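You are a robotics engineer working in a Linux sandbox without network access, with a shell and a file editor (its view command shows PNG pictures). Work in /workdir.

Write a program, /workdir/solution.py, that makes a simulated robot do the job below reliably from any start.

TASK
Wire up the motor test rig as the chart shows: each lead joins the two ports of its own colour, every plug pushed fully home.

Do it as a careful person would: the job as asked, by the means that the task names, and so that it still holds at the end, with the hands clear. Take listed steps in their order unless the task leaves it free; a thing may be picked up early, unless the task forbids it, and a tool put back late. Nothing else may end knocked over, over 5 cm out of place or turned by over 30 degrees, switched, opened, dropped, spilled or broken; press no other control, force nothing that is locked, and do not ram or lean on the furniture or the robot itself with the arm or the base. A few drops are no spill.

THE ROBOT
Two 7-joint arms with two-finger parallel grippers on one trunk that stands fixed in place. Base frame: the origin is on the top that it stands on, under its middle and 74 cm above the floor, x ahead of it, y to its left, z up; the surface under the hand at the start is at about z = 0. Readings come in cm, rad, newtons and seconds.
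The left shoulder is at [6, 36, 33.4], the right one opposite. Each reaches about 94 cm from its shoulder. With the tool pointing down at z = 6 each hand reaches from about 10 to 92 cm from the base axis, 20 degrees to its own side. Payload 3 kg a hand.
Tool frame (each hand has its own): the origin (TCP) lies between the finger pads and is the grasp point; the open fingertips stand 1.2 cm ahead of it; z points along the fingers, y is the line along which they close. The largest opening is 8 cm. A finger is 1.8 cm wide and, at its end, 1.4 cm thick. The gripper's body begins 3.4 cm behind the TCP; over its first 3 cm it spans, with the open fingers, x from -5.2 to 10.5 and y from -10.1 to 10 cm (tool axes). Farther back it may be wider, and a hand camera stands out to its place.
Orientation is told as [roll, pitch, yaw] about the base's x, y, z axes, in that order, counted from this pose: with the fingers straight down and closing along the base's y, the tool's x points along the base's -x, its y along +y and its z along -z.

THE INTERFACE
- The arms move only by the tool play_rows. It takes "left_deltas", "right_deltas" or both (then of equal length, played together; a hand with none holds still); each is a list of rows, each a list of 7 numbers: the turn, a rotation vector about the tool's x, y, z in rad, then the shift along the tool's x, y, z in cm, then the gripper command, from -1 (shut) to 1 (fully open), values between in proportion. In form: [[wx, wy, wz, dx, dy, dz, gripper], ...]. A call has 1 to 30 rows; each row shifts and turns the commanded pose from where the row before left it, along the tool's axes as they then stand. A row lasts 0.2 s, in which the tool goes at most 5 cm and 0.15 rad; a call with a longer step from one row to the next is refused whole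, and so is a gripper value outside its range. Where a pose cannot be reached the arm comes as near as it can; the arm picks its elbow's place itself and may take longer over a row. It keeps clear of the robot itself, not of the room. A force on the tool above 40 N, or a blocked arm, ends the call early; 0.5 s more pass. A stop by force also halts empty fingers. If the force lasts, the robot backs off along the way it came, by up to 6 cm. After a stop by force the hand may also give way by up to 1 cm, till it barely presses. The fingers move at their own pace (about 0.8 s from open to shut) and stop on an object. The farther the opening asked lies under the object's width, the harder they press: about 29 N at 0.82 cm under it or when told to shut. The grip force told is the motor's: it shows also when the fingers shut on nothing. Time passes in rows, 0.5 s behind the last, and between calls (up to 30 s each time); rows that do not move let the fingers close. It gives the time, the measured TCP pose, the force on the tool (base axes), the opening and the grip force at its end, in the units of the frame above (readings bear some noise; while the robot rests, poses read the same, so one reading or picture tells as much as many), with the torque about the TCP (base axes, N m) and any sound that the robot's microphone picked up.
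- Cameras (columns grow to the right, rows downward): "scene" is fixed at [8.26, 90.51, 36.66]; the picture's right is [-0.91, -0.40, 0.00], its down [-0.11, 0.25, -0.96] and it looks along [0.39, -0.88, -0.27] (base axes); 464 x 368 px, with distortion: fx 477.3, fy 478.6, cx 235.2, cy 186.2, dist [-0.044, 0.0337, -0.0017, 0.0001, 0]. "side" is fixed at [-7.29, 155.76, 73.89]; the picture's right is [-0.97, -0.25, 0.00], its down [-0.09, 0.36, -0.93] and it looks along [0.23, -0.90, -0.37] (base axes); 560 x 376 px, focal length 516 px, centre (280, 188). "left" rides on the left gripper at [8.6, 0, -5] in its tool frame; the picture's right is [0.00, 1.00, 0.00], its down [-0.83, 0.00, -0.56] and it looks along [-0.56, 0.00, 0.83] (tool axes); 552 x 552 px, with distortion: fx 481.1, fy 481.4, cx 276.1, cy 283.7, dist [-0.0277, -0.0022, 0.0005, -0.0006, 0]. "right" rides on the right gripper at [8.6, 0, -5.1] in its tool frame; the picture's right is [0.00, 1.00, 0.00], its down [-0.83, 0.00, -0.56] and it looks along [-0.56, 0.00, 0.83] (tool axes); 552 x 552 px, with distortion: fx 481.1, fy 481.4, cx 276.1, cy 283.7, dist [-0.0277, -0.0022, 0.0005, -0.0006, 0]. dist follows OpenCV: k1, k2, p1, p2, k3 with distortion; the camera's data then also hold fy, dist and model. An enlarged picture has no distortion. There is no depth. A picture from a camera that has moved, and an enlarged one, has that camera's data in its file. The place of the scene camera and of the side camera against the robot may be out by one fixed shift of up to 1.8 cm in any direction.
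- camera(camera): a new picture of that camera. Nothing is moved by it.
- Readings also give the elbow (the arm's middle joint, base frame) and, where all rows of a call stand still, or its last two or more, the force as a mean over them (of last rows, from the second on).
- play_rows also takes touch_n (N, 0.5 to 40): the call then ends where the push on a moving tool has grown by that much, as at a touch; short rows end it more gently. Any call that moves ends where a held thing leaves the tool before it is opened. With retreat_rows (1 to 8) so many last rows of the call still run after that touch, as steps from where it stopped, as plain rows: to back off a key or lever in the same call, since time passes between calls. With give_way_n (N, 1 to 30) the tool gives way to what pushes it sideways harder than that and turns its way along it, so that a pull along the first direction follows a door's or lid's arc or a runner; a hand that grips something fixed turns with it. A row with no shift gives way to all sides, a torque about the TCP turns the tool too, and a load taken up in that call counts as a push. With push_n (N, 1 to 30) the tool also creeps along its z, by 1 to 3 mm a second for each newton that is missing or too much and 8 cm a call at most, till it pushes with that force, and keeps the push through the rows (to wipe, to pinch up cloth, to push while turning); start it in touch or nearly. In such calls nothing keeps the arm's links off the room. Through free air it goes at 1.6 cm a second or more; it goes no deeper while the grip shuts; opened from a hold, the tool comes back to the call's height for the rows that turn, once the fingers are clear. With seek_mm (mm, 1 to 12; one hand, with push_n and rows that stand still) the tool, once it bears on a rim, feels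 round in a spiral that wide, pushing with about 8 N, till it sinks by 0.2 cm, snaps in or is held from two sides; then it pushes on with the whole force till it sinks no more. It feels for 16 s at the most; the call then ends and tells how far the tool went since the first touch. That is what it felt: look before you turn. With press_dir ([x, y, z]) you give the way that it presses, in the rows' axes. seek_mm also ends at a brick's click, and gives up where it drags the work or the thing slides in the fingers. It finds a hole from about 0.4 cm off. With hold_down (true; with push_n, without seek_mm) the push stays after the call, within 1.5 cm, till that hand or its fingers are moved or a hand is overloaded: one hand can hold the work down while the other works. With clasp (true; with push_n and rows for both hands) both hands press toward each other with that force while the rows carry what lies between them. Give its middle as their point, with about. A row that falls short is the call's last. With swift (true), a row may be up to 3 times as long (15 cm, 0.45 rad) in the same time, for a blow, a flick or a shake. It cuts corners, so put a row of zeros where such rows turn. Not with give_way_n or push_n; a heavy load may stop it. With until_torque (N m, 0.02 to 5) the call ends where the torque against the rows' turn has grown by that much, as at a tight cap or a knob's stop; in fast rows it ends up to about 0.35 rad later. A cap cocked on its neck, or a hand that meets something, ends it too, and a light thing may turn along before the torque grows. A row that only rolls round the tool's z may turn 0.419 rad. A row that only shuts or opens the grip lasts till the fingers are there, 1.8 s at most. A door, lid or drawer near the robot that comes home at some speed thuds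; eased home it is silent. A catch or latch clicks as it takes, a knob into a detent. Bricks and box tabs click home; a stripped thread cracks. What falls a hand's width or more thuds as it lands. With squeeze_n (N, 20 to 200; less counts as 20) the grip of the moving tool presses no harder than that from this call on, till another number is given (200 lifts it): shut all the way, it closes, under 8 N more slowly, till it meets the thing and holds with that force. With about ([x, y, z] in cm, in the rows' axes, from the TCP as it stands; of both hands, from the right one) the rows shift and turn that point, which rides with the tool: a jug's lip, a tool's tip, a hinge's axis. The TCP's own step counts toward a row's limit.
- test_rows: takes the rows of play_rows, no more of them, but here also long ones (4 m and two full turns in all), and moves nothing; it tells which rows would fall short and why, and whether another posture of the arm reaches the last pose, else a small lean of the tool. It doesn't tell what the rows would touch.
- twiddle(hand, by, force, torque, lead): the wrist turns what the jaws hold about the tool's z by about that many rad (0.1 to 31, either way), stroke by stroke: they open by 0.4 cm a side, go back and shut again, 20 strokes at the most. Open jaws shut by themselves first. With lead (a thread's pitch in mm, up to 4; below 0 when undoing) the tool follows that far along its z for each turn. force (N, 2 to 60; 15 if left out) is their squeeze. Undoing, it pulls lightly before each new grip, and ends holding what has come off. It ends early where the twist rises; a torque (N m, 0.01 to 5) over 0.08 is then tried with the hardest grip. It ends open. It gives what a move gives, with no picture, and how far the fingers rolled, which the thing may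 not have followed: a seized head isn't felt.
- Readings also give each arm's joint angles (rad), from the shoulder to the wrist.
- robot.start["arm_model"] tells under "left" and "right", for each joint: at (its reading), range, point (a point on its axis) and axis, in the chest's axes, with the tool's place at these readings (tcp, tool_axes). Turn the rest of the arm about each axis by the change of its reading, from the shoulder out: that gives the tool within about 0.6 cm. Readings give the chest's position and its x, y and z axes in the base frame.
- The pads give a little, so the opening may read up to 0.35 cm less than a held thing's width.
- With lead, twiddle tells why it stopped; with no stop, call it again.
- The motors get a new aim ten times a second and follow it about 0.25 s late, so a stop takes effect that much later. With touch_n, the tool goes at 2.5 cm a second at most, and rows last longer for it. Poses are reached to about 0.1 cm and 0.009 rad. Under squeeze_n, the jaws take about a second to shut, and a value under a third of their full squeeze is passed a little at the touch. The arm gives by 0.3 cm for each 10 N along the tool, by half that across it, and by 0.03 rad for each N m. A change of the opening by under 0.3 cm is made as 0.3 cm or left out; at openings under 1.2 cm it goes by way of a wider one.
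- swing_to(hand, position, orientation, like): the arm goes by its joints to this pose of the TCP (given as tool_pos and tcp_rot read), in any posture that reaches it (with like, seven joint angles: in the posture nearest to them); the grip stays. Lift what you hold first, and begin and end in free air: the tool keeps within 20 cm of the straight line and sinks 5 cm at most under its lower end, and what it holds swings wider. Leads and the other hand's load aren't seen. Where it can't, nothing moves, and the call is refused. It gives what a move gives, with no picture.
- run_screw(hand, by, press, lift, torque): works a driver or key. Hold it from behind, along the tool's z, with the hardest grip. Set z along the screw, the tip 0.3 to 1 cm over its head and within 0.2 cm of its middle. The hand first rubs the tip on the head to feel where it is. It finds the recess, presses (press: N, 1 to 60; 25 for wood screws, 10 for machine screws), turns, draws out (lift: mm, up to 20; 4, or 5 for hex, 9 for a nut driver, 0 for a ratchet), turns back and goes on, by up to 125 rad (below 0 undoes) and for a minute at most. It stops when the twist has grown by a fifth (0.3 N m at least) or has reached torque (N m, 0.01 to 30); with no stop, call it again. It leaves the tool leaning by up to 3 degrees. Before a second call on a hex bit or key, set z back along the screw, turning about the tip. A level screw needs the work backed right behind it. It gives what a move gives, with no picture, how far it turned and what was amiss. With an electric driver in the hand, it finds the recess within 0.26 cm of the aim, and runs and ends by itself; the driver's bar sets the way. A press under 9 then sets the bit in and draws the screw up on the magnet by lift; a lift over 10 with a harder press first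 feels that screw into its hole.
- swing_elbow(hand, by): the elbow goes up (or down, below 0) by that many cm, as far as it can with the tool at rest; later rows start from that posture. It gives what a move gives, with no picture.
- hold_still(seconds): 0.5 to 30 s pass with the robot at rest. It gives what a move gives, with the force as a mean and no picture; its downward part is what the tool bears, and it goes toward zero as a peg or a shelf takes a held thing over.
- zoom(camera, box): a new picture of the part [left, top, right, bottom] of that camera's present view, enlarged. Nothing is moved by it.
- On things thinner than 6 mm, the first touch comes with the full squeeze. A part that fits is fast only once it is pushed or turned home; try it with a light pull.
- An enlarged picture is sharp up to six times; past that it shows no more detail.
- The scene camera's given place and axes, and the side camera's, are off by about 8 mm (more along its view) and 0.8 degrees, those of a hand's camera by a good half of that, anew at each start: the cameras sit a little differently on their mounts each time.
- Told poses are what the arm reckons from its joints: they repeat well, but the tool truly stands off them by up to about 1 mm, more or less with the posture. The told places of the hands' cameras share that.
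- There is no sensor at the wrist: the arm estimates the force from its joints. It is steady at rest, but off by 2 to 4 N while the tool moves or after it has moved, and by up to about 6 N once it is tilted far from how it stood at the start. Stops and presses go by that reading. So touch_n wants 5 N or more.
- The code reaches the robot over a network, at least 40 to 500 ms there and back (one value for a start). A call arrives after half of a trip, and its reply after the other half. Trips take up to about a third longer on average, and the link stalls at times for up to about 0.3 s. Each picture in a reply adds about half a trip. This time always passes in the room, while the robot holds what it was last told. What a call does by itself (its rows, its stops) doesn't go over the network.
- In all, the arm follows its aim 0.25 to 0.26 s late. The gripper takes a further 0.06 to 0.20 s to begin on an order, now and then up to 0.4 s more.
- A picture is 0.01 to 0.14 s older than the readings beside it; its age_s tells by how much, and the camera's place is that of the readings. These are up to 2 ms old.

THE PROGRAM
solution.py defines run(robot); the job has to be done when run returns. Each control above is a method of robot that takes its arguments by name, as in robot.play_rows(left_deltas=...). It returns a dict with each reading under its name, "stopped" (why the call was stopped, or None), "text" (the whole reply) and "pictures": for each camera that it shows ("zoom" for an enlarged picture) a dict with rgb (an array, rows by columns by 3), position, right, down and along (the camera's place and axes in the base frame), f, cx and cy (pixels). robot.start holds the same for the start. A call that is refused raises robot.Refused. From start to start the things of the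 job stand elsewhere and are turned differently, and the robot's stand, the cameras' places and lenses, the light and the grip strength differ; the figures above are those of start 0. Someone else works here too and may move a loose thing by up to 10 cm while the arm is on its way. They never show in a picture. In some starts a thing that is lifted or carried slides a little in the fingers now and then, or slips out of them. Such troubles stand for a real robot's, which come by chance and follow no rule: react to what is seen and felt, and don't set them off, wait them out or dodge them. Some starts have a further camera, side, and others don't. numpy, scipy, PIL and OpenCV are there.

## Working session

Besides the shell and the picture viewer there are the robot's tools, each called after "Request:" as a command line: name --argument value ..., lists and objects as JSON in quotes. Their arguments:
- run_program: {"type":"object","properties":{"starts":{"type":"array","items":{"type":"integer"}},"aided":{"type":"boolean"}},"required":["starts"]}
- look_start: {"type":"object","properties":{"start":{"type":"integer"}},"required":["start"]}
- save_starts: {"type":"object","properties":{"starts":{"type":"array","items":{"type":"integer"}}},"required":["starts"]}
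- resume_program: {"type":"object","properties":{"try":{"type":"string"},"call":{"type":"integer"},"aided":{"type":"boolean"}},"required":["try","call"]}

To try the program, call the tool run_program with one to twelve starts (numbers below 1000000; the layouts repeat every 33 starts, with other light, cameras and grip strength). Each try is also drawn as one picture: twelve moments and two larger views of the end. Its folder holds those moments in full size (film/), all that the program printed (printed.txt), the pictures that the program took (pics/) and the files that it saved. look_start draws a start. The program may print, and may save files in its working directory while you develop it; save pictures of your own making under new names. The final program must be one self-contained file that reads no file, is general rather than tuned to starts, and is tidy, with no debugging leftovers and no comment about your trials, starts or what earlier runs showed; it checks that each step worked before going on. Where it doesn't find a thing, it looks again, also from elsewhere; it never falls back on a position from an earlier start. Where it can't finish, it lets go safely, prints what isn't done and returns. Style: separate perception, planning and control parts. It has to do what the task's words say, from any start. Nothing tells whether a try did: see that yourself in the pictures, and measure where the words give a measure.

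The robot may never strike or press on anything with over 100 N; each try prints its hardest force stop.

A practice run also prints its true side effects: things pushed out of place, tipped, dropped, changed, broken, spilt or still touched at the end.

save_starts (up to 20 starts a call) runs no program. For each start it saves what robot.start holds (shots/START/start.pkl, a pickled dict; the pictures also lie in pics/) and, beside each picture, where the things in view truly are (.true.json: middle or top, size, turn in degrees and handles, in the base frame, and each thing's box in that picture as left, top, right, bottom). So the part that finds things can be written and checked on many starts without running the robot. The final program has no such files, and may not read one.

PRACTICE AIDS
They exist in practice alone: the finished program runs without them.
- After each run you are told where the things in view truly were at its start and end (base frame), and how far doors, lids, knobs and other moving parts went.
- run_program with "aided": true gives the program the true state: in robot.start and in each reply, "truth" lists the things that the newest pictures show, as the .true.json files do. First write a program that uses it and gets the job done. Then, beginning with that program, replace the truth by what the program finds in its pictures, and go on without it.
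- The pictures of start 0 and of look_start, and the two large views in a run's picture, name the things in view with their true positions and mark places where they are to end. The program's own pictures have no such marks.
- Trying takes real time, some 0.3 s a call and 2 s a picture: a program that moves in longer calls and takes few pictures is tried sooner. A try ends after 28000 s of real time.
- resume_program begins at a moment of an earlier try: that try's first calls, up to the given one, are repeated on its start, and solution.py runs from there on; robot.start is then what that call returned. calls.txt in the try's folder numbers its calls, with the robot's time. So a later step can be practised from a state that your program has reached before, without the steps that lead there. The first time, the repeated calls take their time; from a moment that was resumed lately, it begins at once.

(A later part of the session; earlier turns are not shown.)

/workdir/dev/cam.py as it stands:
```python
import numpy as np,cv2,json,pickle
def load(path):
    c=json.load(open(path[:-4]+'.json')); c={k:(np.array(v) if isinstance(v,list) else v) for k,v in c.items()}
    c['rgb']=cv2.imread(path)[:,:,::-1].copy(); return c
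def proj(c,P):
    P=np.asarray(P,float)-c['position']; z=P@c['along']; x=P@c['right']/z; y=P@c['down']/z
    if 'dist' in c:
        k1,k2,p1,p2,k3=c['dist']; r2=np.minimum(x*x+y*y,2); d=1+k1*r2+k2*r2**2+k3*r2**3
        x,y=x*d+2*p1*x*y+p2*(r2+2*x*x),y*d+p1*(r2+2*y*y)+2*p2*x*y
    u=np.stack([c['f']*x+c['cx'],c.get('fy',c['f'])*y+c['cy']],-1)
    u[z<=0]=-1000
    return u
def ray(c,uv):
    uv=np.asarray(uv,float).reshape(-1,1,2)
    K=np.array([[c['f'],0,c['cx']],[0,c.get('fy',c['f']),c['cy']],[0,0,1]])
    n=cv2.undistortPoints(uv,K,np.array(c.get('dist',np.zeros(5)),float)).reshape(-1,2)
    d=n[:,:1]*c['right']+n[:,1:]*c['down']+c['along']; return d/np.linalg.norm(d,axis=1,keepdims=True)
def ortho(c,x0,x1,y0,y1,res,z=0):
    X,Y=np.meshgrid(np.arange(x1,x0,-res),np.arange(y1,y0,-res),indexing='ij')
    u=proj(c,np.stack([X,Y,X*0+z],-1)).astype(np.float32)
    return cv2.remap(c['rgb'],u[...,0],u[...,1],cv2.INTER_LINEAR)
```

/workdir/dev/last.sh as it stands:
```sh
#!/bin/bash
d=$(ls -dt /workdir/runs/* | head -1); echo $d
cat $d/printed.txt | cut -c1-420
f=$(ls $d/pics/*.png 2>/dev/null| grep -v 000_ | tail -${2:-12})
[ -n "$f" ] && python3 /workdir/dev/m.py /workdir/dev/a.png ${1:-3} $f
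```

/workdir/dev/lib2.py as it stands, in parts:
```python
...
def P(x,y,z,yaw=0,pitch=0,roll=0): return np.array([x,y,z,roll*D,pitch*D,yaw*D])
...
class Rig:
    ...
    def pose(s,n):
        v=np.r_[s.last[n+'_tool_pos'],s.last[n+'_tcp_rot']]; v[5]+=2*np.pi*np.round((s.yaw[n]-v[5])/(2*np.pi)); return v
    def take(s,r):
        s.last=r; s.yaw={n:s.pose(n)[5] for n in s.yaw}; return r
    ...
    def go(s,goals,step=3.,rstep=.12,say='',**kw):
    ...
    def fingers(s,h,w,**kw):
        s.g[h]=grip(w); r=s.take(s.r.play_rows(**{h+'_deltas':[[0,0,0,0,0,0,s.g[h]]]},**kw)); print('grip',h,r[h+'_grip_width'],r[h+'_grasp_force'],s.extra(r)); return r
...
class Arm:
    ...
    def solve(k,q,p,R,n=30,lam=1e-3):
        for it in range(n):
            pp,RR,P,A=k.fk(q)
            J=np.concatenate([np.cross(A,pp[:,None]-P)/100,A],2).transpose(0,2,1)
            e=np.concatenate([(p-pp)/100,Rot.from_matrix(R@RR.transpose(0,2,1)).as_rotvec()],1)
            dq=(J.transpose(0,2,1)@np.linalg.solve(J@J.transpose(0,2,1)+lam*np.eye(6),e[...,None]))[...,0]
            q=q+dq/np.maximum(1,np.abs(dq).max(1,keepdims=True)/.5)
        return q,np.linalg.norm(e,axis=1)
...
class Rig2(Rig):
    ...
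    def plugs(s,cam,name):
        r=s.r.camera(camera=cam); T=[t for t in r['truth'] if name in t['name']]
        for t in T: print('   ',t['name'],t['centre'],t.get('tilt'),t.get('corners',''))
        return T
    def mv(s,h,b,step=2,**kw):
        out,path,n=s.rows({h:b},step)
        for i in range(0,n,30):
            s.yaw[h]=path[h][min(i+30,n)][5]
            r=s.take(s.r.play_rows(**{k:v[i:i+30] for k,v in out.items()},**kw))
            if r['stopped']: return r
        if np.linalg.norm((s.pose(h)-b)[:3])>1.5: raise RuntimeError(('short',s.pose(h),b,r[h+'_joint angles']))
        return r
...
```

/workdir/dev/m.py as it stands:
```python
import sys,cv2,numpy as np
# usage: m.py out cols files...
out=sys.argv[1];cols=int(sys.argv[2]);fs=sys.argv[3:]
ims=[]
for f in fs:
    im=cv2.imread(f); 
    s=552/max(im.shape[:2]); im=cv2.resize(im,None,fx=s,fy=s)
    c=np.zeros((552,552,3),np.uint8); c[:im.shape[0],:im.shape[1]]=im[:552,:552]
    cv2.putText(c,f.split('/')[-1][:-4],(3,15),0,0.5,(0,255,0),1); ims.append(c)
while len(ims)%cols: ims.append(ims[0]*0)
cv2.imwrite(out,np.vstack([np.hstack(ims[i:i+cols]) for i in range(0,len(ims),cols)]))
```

Request:
run_program --starts '[0]' --aided true

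```text
start 0: the program crashed; ended at 12 s after 4 calls; force stops 0; side effects: none; picture: runs/019_start0/film.png
truly, at the start (base frame, cm): red lead middle [49.9, 33.1, 0.3]; red plug middle [45.2, 26.7, 0.6], turned 162.0 degrees; red plug middle [49.3, 25.2, 0.6], turned 162.0 degrees; black lead middle [37.0, 29.1, 0.3]; black plug middle [32.7, 22.3, 0.6], turned 165.0 degrees; black plug middle [37.0, 21.1, 0.6], turned 166.0 degrees; blue lead middle [42.1, -22.8, 0.3]; yellow lead middle [35.1, -25.2, 0.3]; yellow plug middle [30.8, -18.5, 0.6], turned -162.0 degrees; yellow plug middle [35.0, -17.2, 0.6], turned -162.0 degrees; orange lead middle [27.0, -19.9, 0.3]; orange plug middle [20.6, -15.2, 0.6], turned -140.0 degrees; orange plug middle [24.0, -12.4, 0.6], turned -140.0 degrees; white lead middle [23.7, 34.5, 0.3]; white plug middle [21.5, 27.1, 0.6], turned -129.0 degrees; white plug middle [25.9, 27.1, 0.6], turned -163.0 degrees
truly, at the end (base frame, cm): red lead middle [49.9, 33.1, 0.3]; red plug middle [45.2, 26.7, 0.6], turned 162.0 degrees; red plug middle [49.3, 25.2, 0.6], turned 162.0 degrees; black lead middle [37.0, 29.1, 0.3]; black plug middle [32.7, 22.3, 0.6], turned 165.0 degrees; black plug middle [37.0, 21.1, 0.6], turned 166.0 degrees; blue lead middle [42.1, -22.8, 0.3]; yellow lead middle [35.1, -25.2, 0.3]; yellow plug middle [30.8, -18.5, 0.6], turned -162.0 degrees; yellow plug middle [35.0, -17.2, 0.6], turned -162.0 degrees; orange lead middle [27.0, -19.9, 0.3]; orange plug middle [20.6, -15.2, 0.6], turned -140.0 degrees; orange plug middle [24.0, -12.4, 0.6], turned -140.0 degrees; white lead middle [23.7, 34.5, 0.3]; white plug middle [21.5, 27.1, 0.6], turned -129.0 degrees; white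 plug middle [25.9, 27.1, 0.6], turned -163.0 degrees
grip right 2.99 0.2 
Traceback (most recent call last):
  File "solution.py", line 123, in run
    s.mv(h,P(34,5,26,90,0)); s.mv(h,P(26,24,18,90,40))
                             ~~~~^^^^^^^^^^^^^^^^^^^^^
  File "solution.py", line 110, in mv
    if np.linalg.norm((s.pose(h)-b)[:3])>1.5: raise RuntimeError(('short',s.pose(h),b,r[h+'_joint angles']))
                                              ^^^^^^^^^^^^^^^^^^^^^^^^^^^^^^^^^^^^^^^^^^^^^^^^^^^^^^^^^^^^^^
RuntimeError: ('short', array([27.03, 21.64, 19.04,  0.  ,  0.61,  1.57]), array([26.  , 24.  , 18.  ,  0.  ,  0.7 ,  1.57]), [0.787, 0.888, 0.75, 1.279, -0.607, 1.808, -0.009])
```

```bash
cd /workdir; bash dev/last.sh 3 6 | cut -c1-250; tail -3 $(ls -dt /workdir/runs/* | head -1)/calls.txt
```

```text
/workdir/runs/019_start0
grip right 2.99 0.2 
Traceback (most recent call last):
  File "solution.py", line 123, in run
    s.mv(h,P(34,5,26,90,0)); s.mv(h,P(26,24,18,90,40))
                             ~~~~^^^^^^^^^^^^^^^^^^^^^
  File "solution.py", line 110, in mv
    if np.linalg.norm((s.pose(h)-b)[:3])>1.5: raise RuntimeError(('short',s.pose(h),b,r[h+'_joint angles']))
                                              ^^^^^^^^^^^^^^^^^^^^^^^^^^^^^^^^^^^^^^^^^^^^^^^^^^^^^^^^^^^^^^
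RuntimeError: ('short', array([27.03, 21.64, 19.04,  0.  ,  0.61,  1.57]), array([26.  , 24.  , 18.  ,  0.  ,  0.7 ,  1.57]), [0.787, 0.888, 0.75, 1.279, -0.607, 1.808, -0.009])
2 4.6 s play_rows
3 8.1 s play_rows
4 11.8 s play_rows
```

View /workdir/dev/a.png

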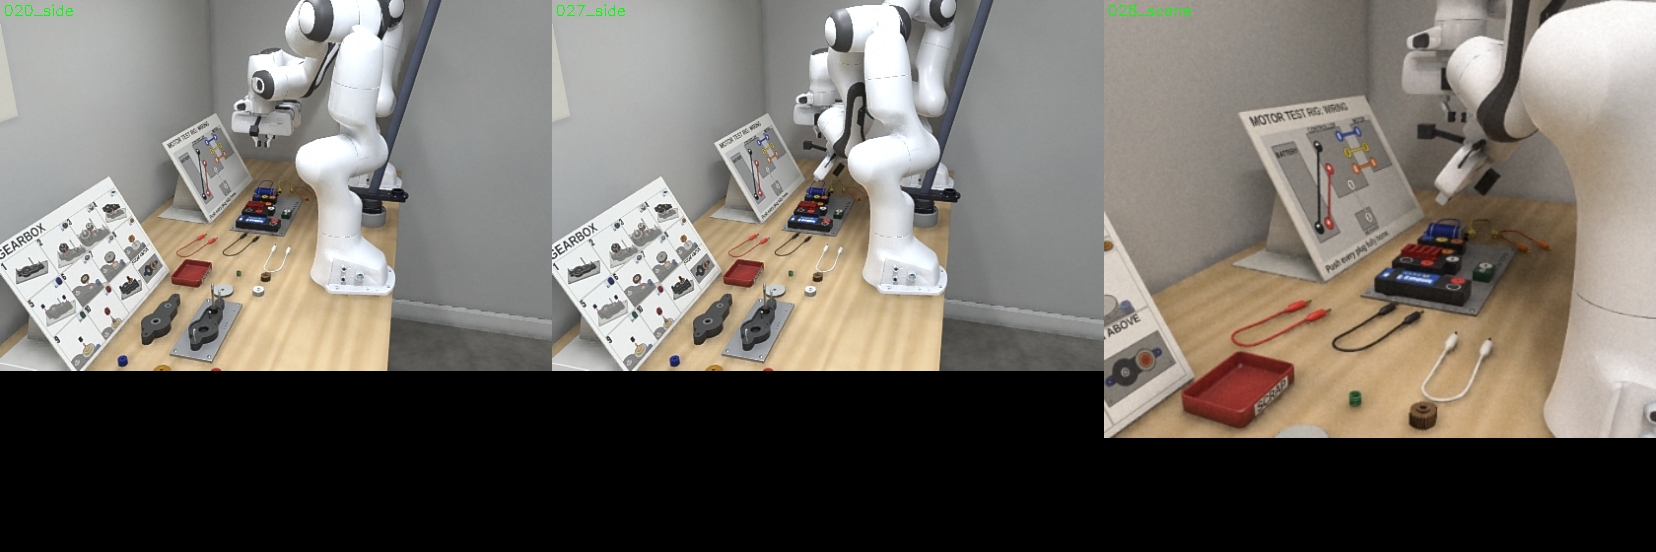

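```bash
cd /workdir; cat dev/lib2.py > solution.py; cat >> solution.py <<'EOF'
def run(robot):
    s=Rig2(robot); h='left'
    s.mv('right',P(45,-40,40,0)); s.fingers(h,3)
    s.mv(h,P(40,30,22,60,30)); s.mv(h,P(26,27.5,10,90,52))
    yaw=90; th=52; g=np.array([25.9,27.1+.6])
    s.mv(h,P(g[0],g[1],2.5,yaw,th)); s.mv(h,P(g[0],g[1],1.9,yaw,th)); s.go({h:P(g[0],g[1],.9,yaw,th)},step=.07,touch_n=7)
    p=s.pose(h); p[2]+=.12; s.mv(h,p)
    robot.zoom(camera=h,box=[196,352,356,512])
    s.fingers(h,0)
    robot.zoom(camera=h,box=[196,352,356,512])
    s.go({h:P(30,20,24,yaw,th)})
    s.go({h:P(36,12,28,0,10)}); s.go({h:P(34,8,28,-200,0)})
    s.go({h:P(27.2,2.3,20,-270,-38)})
    s.go({h:P(27.2,2.3,7,-270,-38)}); s.take(robot.hold_still(seconds=1))
    s.plugs(h,'white plug'); print(s.pose(h))
    robot.zoom(camera=h,box=[186,250,366,430])
    robot.zoom(camera='scene',box=[310,215,370,275])
EOF
```

```text
(no output)
```

Request:
run_program --starts '[0]' --aided true

```text
start 0: the program crashed; ended at 11 s after 4 calls; force stops 0; side effects: none; picture: runs/020_start0/film.png
truly, at the start (base frame, cm): red lead middle [49.9, 33.1, 0.3]; red plug middle [45.2, 26.7, 0.6], turned 162.0 degrees; red plug middle [49.3, 25.2, 0.6], turned 162.0 degrees; black lead middle [37.0, 29.1, 0.3]; black plug middle [32.7, 22.3, 0.6], turned 165.0 degrees; black plug middle [37.0, 21.1, 0.6], turned 166.0 degrees; blue lead middle [42.1, -22.8, 0.3]; yellow lead middle [35.1, -25.2, 0.3]; yellow plug middle [30.8, -18.5, 0.6], turned -162.0 degrees; yellow plug middle [35.0, -17.2, 0.6], turned -162.0 degrees; orange lead middle [27.0, -19.9, 0.3]; orange plug middle [20.6, -15.2, 0.6], turned -140.0 degrees; orange plug middle [24.0, -12.4, 0.6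], turned -140.0 degrees; white lead middle [23.7, 34.5, 0.3]; white plug middle [21.5, 27.1, 0.6], turned -129.0 degrees; white plug middle [25.9, 27.1, 0.6], turned -163.0 degrees
truly, at the end (base frame, cm): red lead middle [49.9, 33.1, 0.3]; red plug middle [45.2, 26.7, 0.6], turned 162.0 degrees; red plug middle [49.3, 25.2, 0.6], turned 162.0 degrees; black lead middle [37.0, 29.1, 0.3]; black plug middle [32.7, 22.3, 0.6], turned 165.0 degrees; black plug middle [37.0, 21.1, 0.6], turned 166.0 degrees; blue lead middle [42.1, -22.8, 0.3]; blue plug middle [39.4, -15.3, 0.6], turned -174.0 degrees; blue plug middle [43.7, -15.0, 0.6], turned -174.0 degrees; orange lead middle [27.0, -19.9, 0.3]; orange plug middle [20.6, -15.2, 0.6], turned -140.0 degrees; orange plug middle [24.0, -12.4, 0.6], turned -140.0 degrees; white lead middle [23.7, 34.5, 0.3]; white plug middle [21.5, 27.1, 0.6], turned -129.0 degrees; white plug middle [25.9, 27.1, 0.6], turned -163.0 degrees; slipper spring middle [31.5, 43.0, 0.7], turned -90.0 degrees
grip left 2.99 0.0 
Traceback (most recent call last):
  File "solution.py", line 123, in run
    s.mv(h,P(40,30,22,60,30)); s.mv(h,P(26,27.5,10,90,52))
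                               ~~~~^^^^^^^^^^^^^^^^^^^^^^^
  File "solution.py", line 110, in mv
    if np.linalg.norm((s.pose(h)-b)[:3])>1.5: raise RuntimeError(('short',s.pose(h),b,r[h+'_joint angles']))
                                              ^^^^^^^^^^^^^^^^^^^^^^^^^^^^^^^^^^^^^^^^^^^^^^^^^^^^^^^^^^^^^^
RuntimeError: ('short', array([28.16, 27.94, 11.87,  0.  ,  0.85,  1.5 ]), array([26.  , 27.5 , 10.  ,  0.  ,  0.91,  1.57]), [-1.379, -0.96, 1.461, 3.035, 1.573, 1.81, 0.208])
```

```bash
cd /workdir; bash dev/last.sh 3 6 >/dev/null; tail -3 $(ls -dt /workdir/runs/* | head -1)/calls.txt
```

```text
2 4.6 s play_rows
3 7.1 s play_rows
4 11.4 s play_rows
```

View /workdir/dev/a.png

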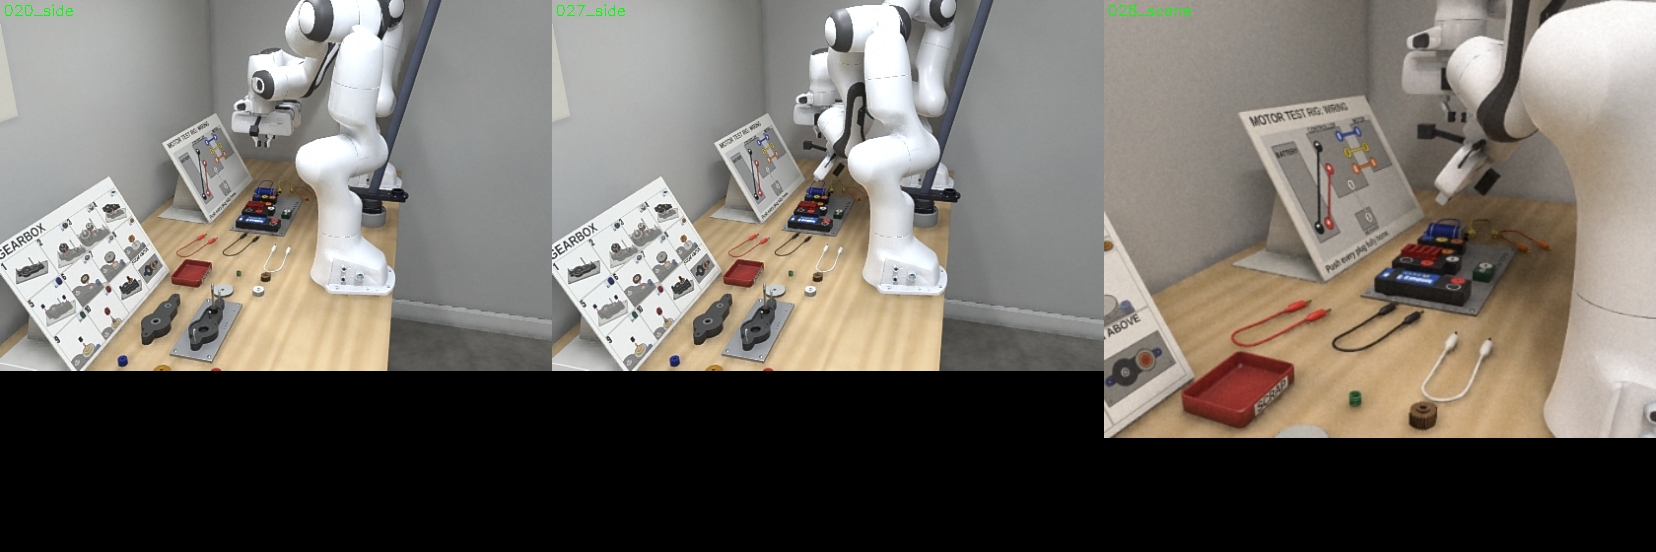

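```bash
mkdir -p /workdir/src; cd /workdir; cat > src/a_geometry.py <<'EOF'
import itertools

import cv2
import numpy as np
from scipy.optimize import least_squares
from scipy.spatial.transform import Rotation

# =============================================================================
# Geometry (cm, rad; a pose is a 4 x 4 matrix, and most helpers take stacks)
# =============================================================================

DEG = np.pi / 180
UP = np.array([0.0, 0.0, 1.0])
TOOL_DOWN = np.diag([-1.0, 1.0, -1.0])
HANDS = ("left", "right")


class Trouble(Exception):
    """A step did not work out; the job decides how to go on."""


def other(hand):
    return "left" if hand == "right" else "right"


def unit(v):
    v = np.asarray(v, float)
    return v / np.maximum(np.linalg.norm(v, axis=-1, keepdims=True), 1e-9)


def length(v):
    return np.linalg.norm(v, axis=-1)


def flat(angle):
    """The level unit vector at this angle from the base's x."""
    return np.array([np.cos(angle), np.sin(angle), 0.0])


def make_pose(position=(0, 0, 0), axes=np.eye(3)):
    pose = np.eye(4)
    pose[:3, :3], pose[:3, 3] = axes, position
    return pose


def turn(axis, angle):
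    return make_pose(axes=Rotation.from_euler(axis, angle).as_matrix())


def tool_pose(position, yaw, pitch=0.0, roll=0.0):
    """Yaw 0 has the hand's camera toward the robot; pitch over 0 lifts the camera."""
    return make_pose(position, Rotation.from_euler("xyz", [roll, pitch, yaw]).as_matrix() @ TOOL_DOWN)


def shifted(pose, by):
    pose = np.array(pose)
    pose[..., :3, 3] += by
    return pose


def backed(pose, by):
    """The pose drawn back along its own z."""
    return shifted(pose, -by * pose[..., :3, 2])


def apply(pose, points):
    return np.asarray(points, float) @ np.swapaxes(pose[..., :3, :3], -1, -2) + (
        pose[..., None, :3, 3] if np.ndim(points) > 1 else pose[..., :3, 3])


def inverse(pose):
    return np.linalg.inv(pose)


def angle_between(a, b):
    return Rotation.from_matrix(a[:3, :3].T @ b[:3, :3]).magnitude()


def straight(a, b, step, turn_step=0.1):
    """Poses from a (left out) to b, on a line and about one axis."""
    spin = Rotation.from_matrix(b[:3, :3] @ a[:3, :3].T).as_rotvec()
    shift = b[:3, 3] - a[:3, 3]
    count = int(np.ceil(max(length(shift) / step, length(spin) / turn_step, 1e-3)))
    return np.array([make_pose(a[:3, 3] + s * shift, Rotation.from_rotvec(s * spin).as_matrix() @ a[:3, :3])
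                     for s in np.arange(1, count + 1) / count])


def box_distance(points, low, high):
    """Signed distance from points to an axis-parallel box."""
    outside = np.maximum(np.subtract(low, points), np.subtract(points, high))
    return length(np.maximum(outside, 0)) + np.minimum(outside.max(-1), 0)
EOF
cat > src/c_arm.py <<'EOF'


# =============================================================================
# Planning: the arms, the room, and ways through it
# =============================================================================

def hand_balls():
    """The hand as balls (x, y, z, radius) in the tool frame, the fingers left out."""
    balls = [(x, y, -4.2, 0.8) for x in (-1.25, 1.25) for y in np.linspace(-9.4, 9.4, 11)]
    balls += [(0, y, -7.2, 3.1) for y in np.linspace(-7.2, 7.2, 7)]
    balls += [(x, y, -9.0, 1.0) for x in (-1.6, 1.6) for y in (-9.3, 9.3)]
    balls += [(-4.4, y, z, 0.85) for y in (-1.2, 1.2) for z in (-6.3, -8.5)]
    balls += [(9.0, 0, -5.7, 1.8), (7.0, 0, -7.6, 0.8), (5.5, 0, -9.0, 0.8)]
    balls += [(0, 0, -13.0, 4.8), (0, 0, -18.0, 5.0), (0, 0, -23.5, 5.5)]
    return np.array(balls)


HAND_BALLS = hand_balls()


def finger_balls(opening):
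    y = opening / 2
    return np.array([ball for s in (-1, 1) for ball in (
        *[(x, s * (y + d), 0.85, 0.36) for x in (-0.56, 0.56) for d in (0.35, 1.05)],
        (0, s * (y + 0.8), -0.3, 0.95), (0, s * (y + 1.3), -2.2, 1.3))])


class Arm:
    """Kinematics of one arm, for many postures at once."""

    def __init__(self, start, hand):
        model = start["arm_model"][hand]
        chest = make_pose(start["chest position"], np.array(start["chest axes"]).T)
        self.side = 1 if hand == "left" else -1
        self.at = np.array(model["at"])
        self.points = apply(chest, model["point"])
        self.axes = unit(np.array(model["axis"]) @ chest[:3, :3].T)
        self.tool = chest @ make_pose(model["tcp"], Rotation.from_matrix(np.array(model["tool_axes"]).T).as_matrix())
        self.low, self.high = np.array(model["range"]).T
        self.skew = np.array([np.cross(np.eye(3), axis) for axis in self.axes])

    def frames(self, joints):
        """The tool's poses, and a point on each joint's axis with that axis."""
        change = (joints - self.at)[..., None, None]
        turns = np.eye(3) + np.sin(change) * self.skew + (1 - np.cos(change)) * (self.skew @ self.skew)
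        axes, shift = np.tile(np.eye(3), (len(joints), 1, 1)), np.zeros((len(joints), 3))
        points, lines = [], []
        for i in range(7):
            points.append(axes @ self.points[i] + shift)
            lines.append(axes @ self.axes[i])
            axes = axes @ turns[:, i]
            shift = points[-1] - axes @ self.points[i]
        poses = np.tile(np.eye(4), (len(joints), 1, 1))
        poses[:, :3, :3], poses[:, :3, 3] = axes @ self.tool[:3, :3], axes @ self.tool[:3, 3] + shift
        return poses, np.stack(points, 1), np.stack(lines, 1)

    def poses(self, joints):
        return self.frames(joints)[0]

    def margins(self, joints):
        return np.minimum(joints - self.low, self.high - joints)

    def step(self, joints, goals, ease=0.0, damping=1e-4):
        """One least-squares step toward the goals; ease moves the elbow toward a restful posture."""
        poses, points, lines = self.frames(joints)
        jacobian = np.concatenate([np.cross(lines, poses[:, None, :3, 3] - points) / 100, lines], 2)
        spin = Rotation.from_matrix(goals[..., :3, :3] @ poses[:, :3, :3].transpose(0, 2, 1)).as_rotvec()
        error = np.concatenate([(goals[..., :3, 3] - poses[:, :3, 3]) / 100, spin], 1)
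        wish = np.maximum(0.55 - (joints - self.low), 0) - np.maximum(0.55 - (self.high - joints), 0)
        wish[:, 2] -= 0.12 * joints[:, 2]
        wish *= ease
        need = error - (wish[:, None] @ jacobian)[:, 0]
        gram = jacobian.transpose(0, 2, 1) @ jacobian + damping * np.eye(6)
        move = wish + (jacobian @ np.linalg.solve(gram, need[..., None]))[..., 0]
        return joints + move / np.maximum(1, np.abs(move).max(1, keepdims=True) / 0.6), length(error)

    def follow(self, joints, goals):
        """The postures that the arm takes by itself on a short way to the goals."""
        for _ in range(4):
            joints, error = self.step(joints, goals)
        return joints, error < 3e-3

    def strain(self, joints):
        """How awkward postures are; infinite where they will not do."""
        margins = self.margins(joints)
        elbow = self.frames(joints)[1][:, 3]
        cost = (np.maximum(1 - margins / 0.5, 0) ** 2).sum(1) + 0.2 * joints[:, 2] ** 2
        fit = (margins > [0.2, 0.2, 0.2, 0.07, 0.25, 0.27, 0.27]).all(1)
        return np.where(fit & (elbow[:, 2] > 42) & (elbow[:, 1] * self.side > 12), cost, np.inf)

    def postures(self, goals, near=None):
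        """The best posture for each goal, and its strain."""
        seeds = np.array([[0.5, 0.2, 0, 2.3, a, 0.8, b] for a in (-1.6, 0, 1.6) for b in (-2.8, -0.8, 1.2)])
        joints, targets = np.tile(seeds, (len(goals), 1)), np.repeat(goals, len(seeds), 0)
        for i in range(26):
            joints, error = self.step(joints, targets, ease=0.7 * (i < 22), damping=2e-3 if i < 18 else 1e-4)
            joints = np.clip(joints, self.low, self.high)
        cost = np.where(error < 2e-3, self.strain(joints), np.inf)
        if near is not None:
            cost = cost + 0.05 * length(joints - near)
        cost = cost.reshape(len(goals), -1)
        best = cost.argmin(1)
        return joints.reshape(len(goals), -1, 7)[np.arange(len(goals)), best], cost.min(1)

    def balls(self, joints, opening):
        """Centres and radii of balls that fill the arm, the hand first."""
        poses, points, lines = self.frames(joints)
        hand = np.vstack([finger_balls(opening), HAND_BALLS])
        shoulder, upper, elbow, wrist = (points[:, i] for i in (0, 2, 3, 4))
        along, across = lines[:, 4], lines[:, 5] * BULGE[self.side]
        links = [(wrist, 5.5), (wrist + 8 * across, 5.5), (wrist - 9 * along + 8 * across, 4.0),
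                 (wrist - 17 * along + 6 * across, 4.5), (wrist - 25 * along + across, 6.0),
                 (wrist - 33 * along, 6.5), (elbow, 8.5), (0.25 * shoulder + 0.75 * upper, 7.0)]
        centres = np.concatenate([apply(poses, hand[:, :3]), np.stack([c for c, _ in links], 1)], 1)
        return centres, np.r_[hand[:, 3], [r for _, r in links]]


BULGE = {1: 1, -1: 1}
EOF
cat > dev/t3.py <<'EOF'
import sys; sys.path.insert(0,'dev')
from cam import *
exec(open('src/a_geometry.py').read()); exec(open('src/c_arm.py').read())
s=pickle.load(open('shots/0/start.pkl','rb')); A={h:Arm(s,h) for h in HANDS}
def draw(f,qs):
    c=load(f); im=cv2.resize(c['rgb'][:,:,::-1],None,fx=1.5,fy=1.5)
    for h,q in qs.items():
        C,r=A[h].balls(np.array([q]),1.5); u=proj(c,C[0]); d=(C[0]-c['position'])@c['along']
        for ui,ri,di in zip(u,r,d): cv2.circle(im,tuple((ui*1.5).astype(int)),int(ri*c['f']/di*1.5),(0,0,255) if h=='left' else (0,255,0),1)
    o=np.zeros((830,840,3),np.uint8); o[:im.shape[0],:im.shape[1]]=im; return o
ims=[draw('runs/015_start0/pics/020_side.png',{'left':[0.73,-0.17,0.11,2.5,0.03,0.81,-0.75]}),
 draw('runs/015_start0/pics/028_scene.png',{'left':[0.73,0.2,0.22,2.48,-1.45,0.53,-0.88]}),
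 draw('runs/013_start0/pics/028_zoom.png',{'right':[-0.98,-0.9,2.15,2.77,0.07,-0.34,1.38]}),
 draw('runs/011_start0/pics/041_zoom.png',{'right':[-0.48,-0.74,1.91,2.92,0.46,-0.09,1.1]})]
cv2.imwrite('dev/a.png',np.vstack([np.hstack(ims[:2])[:570],np.hstack(ims[2:])[:680]]))
import time;t=time.time()
G=np.array([tool_pose((37,0,5.7),y*DEG,-15*DEG) for y in range(-180,180,15)])
for h in HANDS:
    q,c=A[h].postures(G); print(h,time.time()-t)
    for y,a,b in zip(range(-180,180,15),q,c): print(y,a.round(2),round(b,2))
print(A['left'].axes.round(2),A['right'].axes.round(2))
EOF
python3 dev/t3.py
```

```text
left 0.04121589660644531
-180 [ 0.84  0.39 -0.01  2.33  0.34  0.62 -2.61] 0.0
-165 [ 0.84  0.38 -0.01  2.36  0.45  0.57 -2.45] 0.0
-150 [ 0.84  0.37 -0.    2.39  0.56  0.5  -2.29] 0.0
-135 [ 0.85  0.36  0.01  2.42  0.67  0.42 -2.13] 0.0
-120 [ 0.86  0.36  0.02  2.45  0.79  0.34 -1.97] 0.0
-105 [ 0.9   0.36  0.02  2.47  0.92  0.26 -1.81] 0.0
-90 [ 0.94  0.36  0.01  2.48  1.03  0.17 -1.63] 0.0
-75 [ 0.95  0.37  0.04  2.48  1.09  0.08 -1.4 ] 0.0
-60 [ 0.99  0.38  0.02  2.5   1.06 -0.   -1.09] 0.0
-45 [ 1.13  0.4  -0.09  2.52  0.93 -0.04 -0.67] 0.0
-30 [ 0.65  0.38  0.06  2.47 -1.17  0.07  1.34] 0.0
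-15 [ 0.76  0.37 -0.    2.48 -1.08  0.14  1.55] 0.0
0 [ 1.07  0.36 -0.26  2.5  -0.76  0.15  1.58] 0.01
15 [ 1.33  0.39 -0.44  2.51 -0.42  0.2   1.59] 0.04
30 [ 1.55  0.43 -0.59  2.48 -0.09  0.28  1.6 ] 0.07
45 [ 1.76  0.52 -0.75  2.43  0.25  0.4   1.61] 0.12
60 [ 1.91  0.64 -0.89  2.37  0.52  0.55  1.66] 0.19
75 [ 0.1   0.56  0.77  2.29 -0.89  0.81 -3.41] inf
90 [ 0.24  0.5   0.63  2.28 -0.69  0.78 -3.3 ] 0.17
105 [ 0.41  0.46  0.45  2.28 -0.47  0.75 -3.21] 0.06
120 [ 0.68  0.42  0.18  2.28 -0.19  0.72 -3.17] 0.01
135 [ 0.86  0.41 -0.    2.28  0.03  0.71 -3.1 ] 0.0
150 [ 0.86  0.41 -0.01  2.29  0.14  0.7  -2.94] 0.0
165 [ 0.85  0.4  -0.01  2.3   0.24  0.67 -2.77] 0.0
right 0.08196043968200684
-180 [ 0.84  0.39 -0.01  2.33  0.34  0.62 -2.61] 0.0
-165 [ 0.85  0.4  -0.01  2.31  0.24  0.67 -2.77] 0.0
-150 [ 0.86  0.41 -0.01  2.29  0.14  0.7  -2.94] 0.0
-135 [ 0.86  0.41 -0.    2.28  0.03  0.71 -3.1 ] 0.0
-120 [ 0.68  0.42  0.18  2.28 -0.19  0.71 -3.17] 0.01
-105 [ 0.41  0.46  0.45  2.28 -0.47  0.75 -3.21] 0.06
-90 [ 0.24  0.5   0.63  2.28 -0.69  0.78 -3.3 ] 0.17
-75 [ 0.09  0.56  0.77  2.29 -0.89  0.81 -3.41] inf
-60 [ 1.91  0.64 -0.89  2.37  0.53  0.55  1.66] 0.19
-45 [ 1.76  0.52 -0.75  2.43  0.25  0.4   1.61] 0.12
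-30 [ 1.55  0.43 -0.59  2.48 -0.09  0.28  1.6 ] 0.07
-15 [ 1.33  0.39 -0.44  2.51 -0.42  0.2   1.59] 0.04
0 [ 1.07  0.36 -0.26  2.5  -0.76  0.15  1.58] 0.01
15 [ 0.76  0.37 -0.    2.48 -1.08  0.14  1.55] 0.0
30 [ 0.65  0.38  0.06  2.47 -1.17  0.07  1.34] 0.0
45 [ 1.13  0.4  -0.09  2.52  0.93 -0.04 -0.67] 0.0
60 [ 0.99  0.38  0.03  2.5   1.06 -0.   -1.09] 0.0
75 [ 0.95  0.37  0.04  2.48  1.09  0.08 -1.4 ] 0.0
90 [ 0.94  0.36  0.01  2.48  1.04  0.17 -1.63] 0.0
105 [ 0.9   0.36  0.02  2.47  0.92  0.26 -1.81] 0.0
120 [ 0.86  0.36  0.02  2.45  0.79  0.34 -1.97] 0.0
135 [ 0.84  0.36  0.01  2.42  0.67  0.42 -2.13] 0.0
150 [ 0.84  0.37 -0.    2.39  0.56  0.5  -2.29] 0.0
165 [ 0.84  0.38 -0.01  2.36  0.45  0.57 -2.45] 0.0
[[ 0.    0.   -1.  ]
 [-0.16  0.99  0.  ]
 [ 0.19  0.03 -0.98]
 [-0.16  0.99  0.  ]
 [-0.77 -0.12  0.63]
 [-0.16  0.99 -0.  ]
 [ 0.    0.    1.  ]] [[ 0.    0.    1.  ]
 [-0.31  0.95  0.  ]
 [-0.07 -0.02  1.  ]
 [-0.4   0.92 -0.01]
 [ 0.79  0.34 -0.51]
 [-0.39  0.92  0.  ]
 [ 0.    0.   -1.  ]]
```

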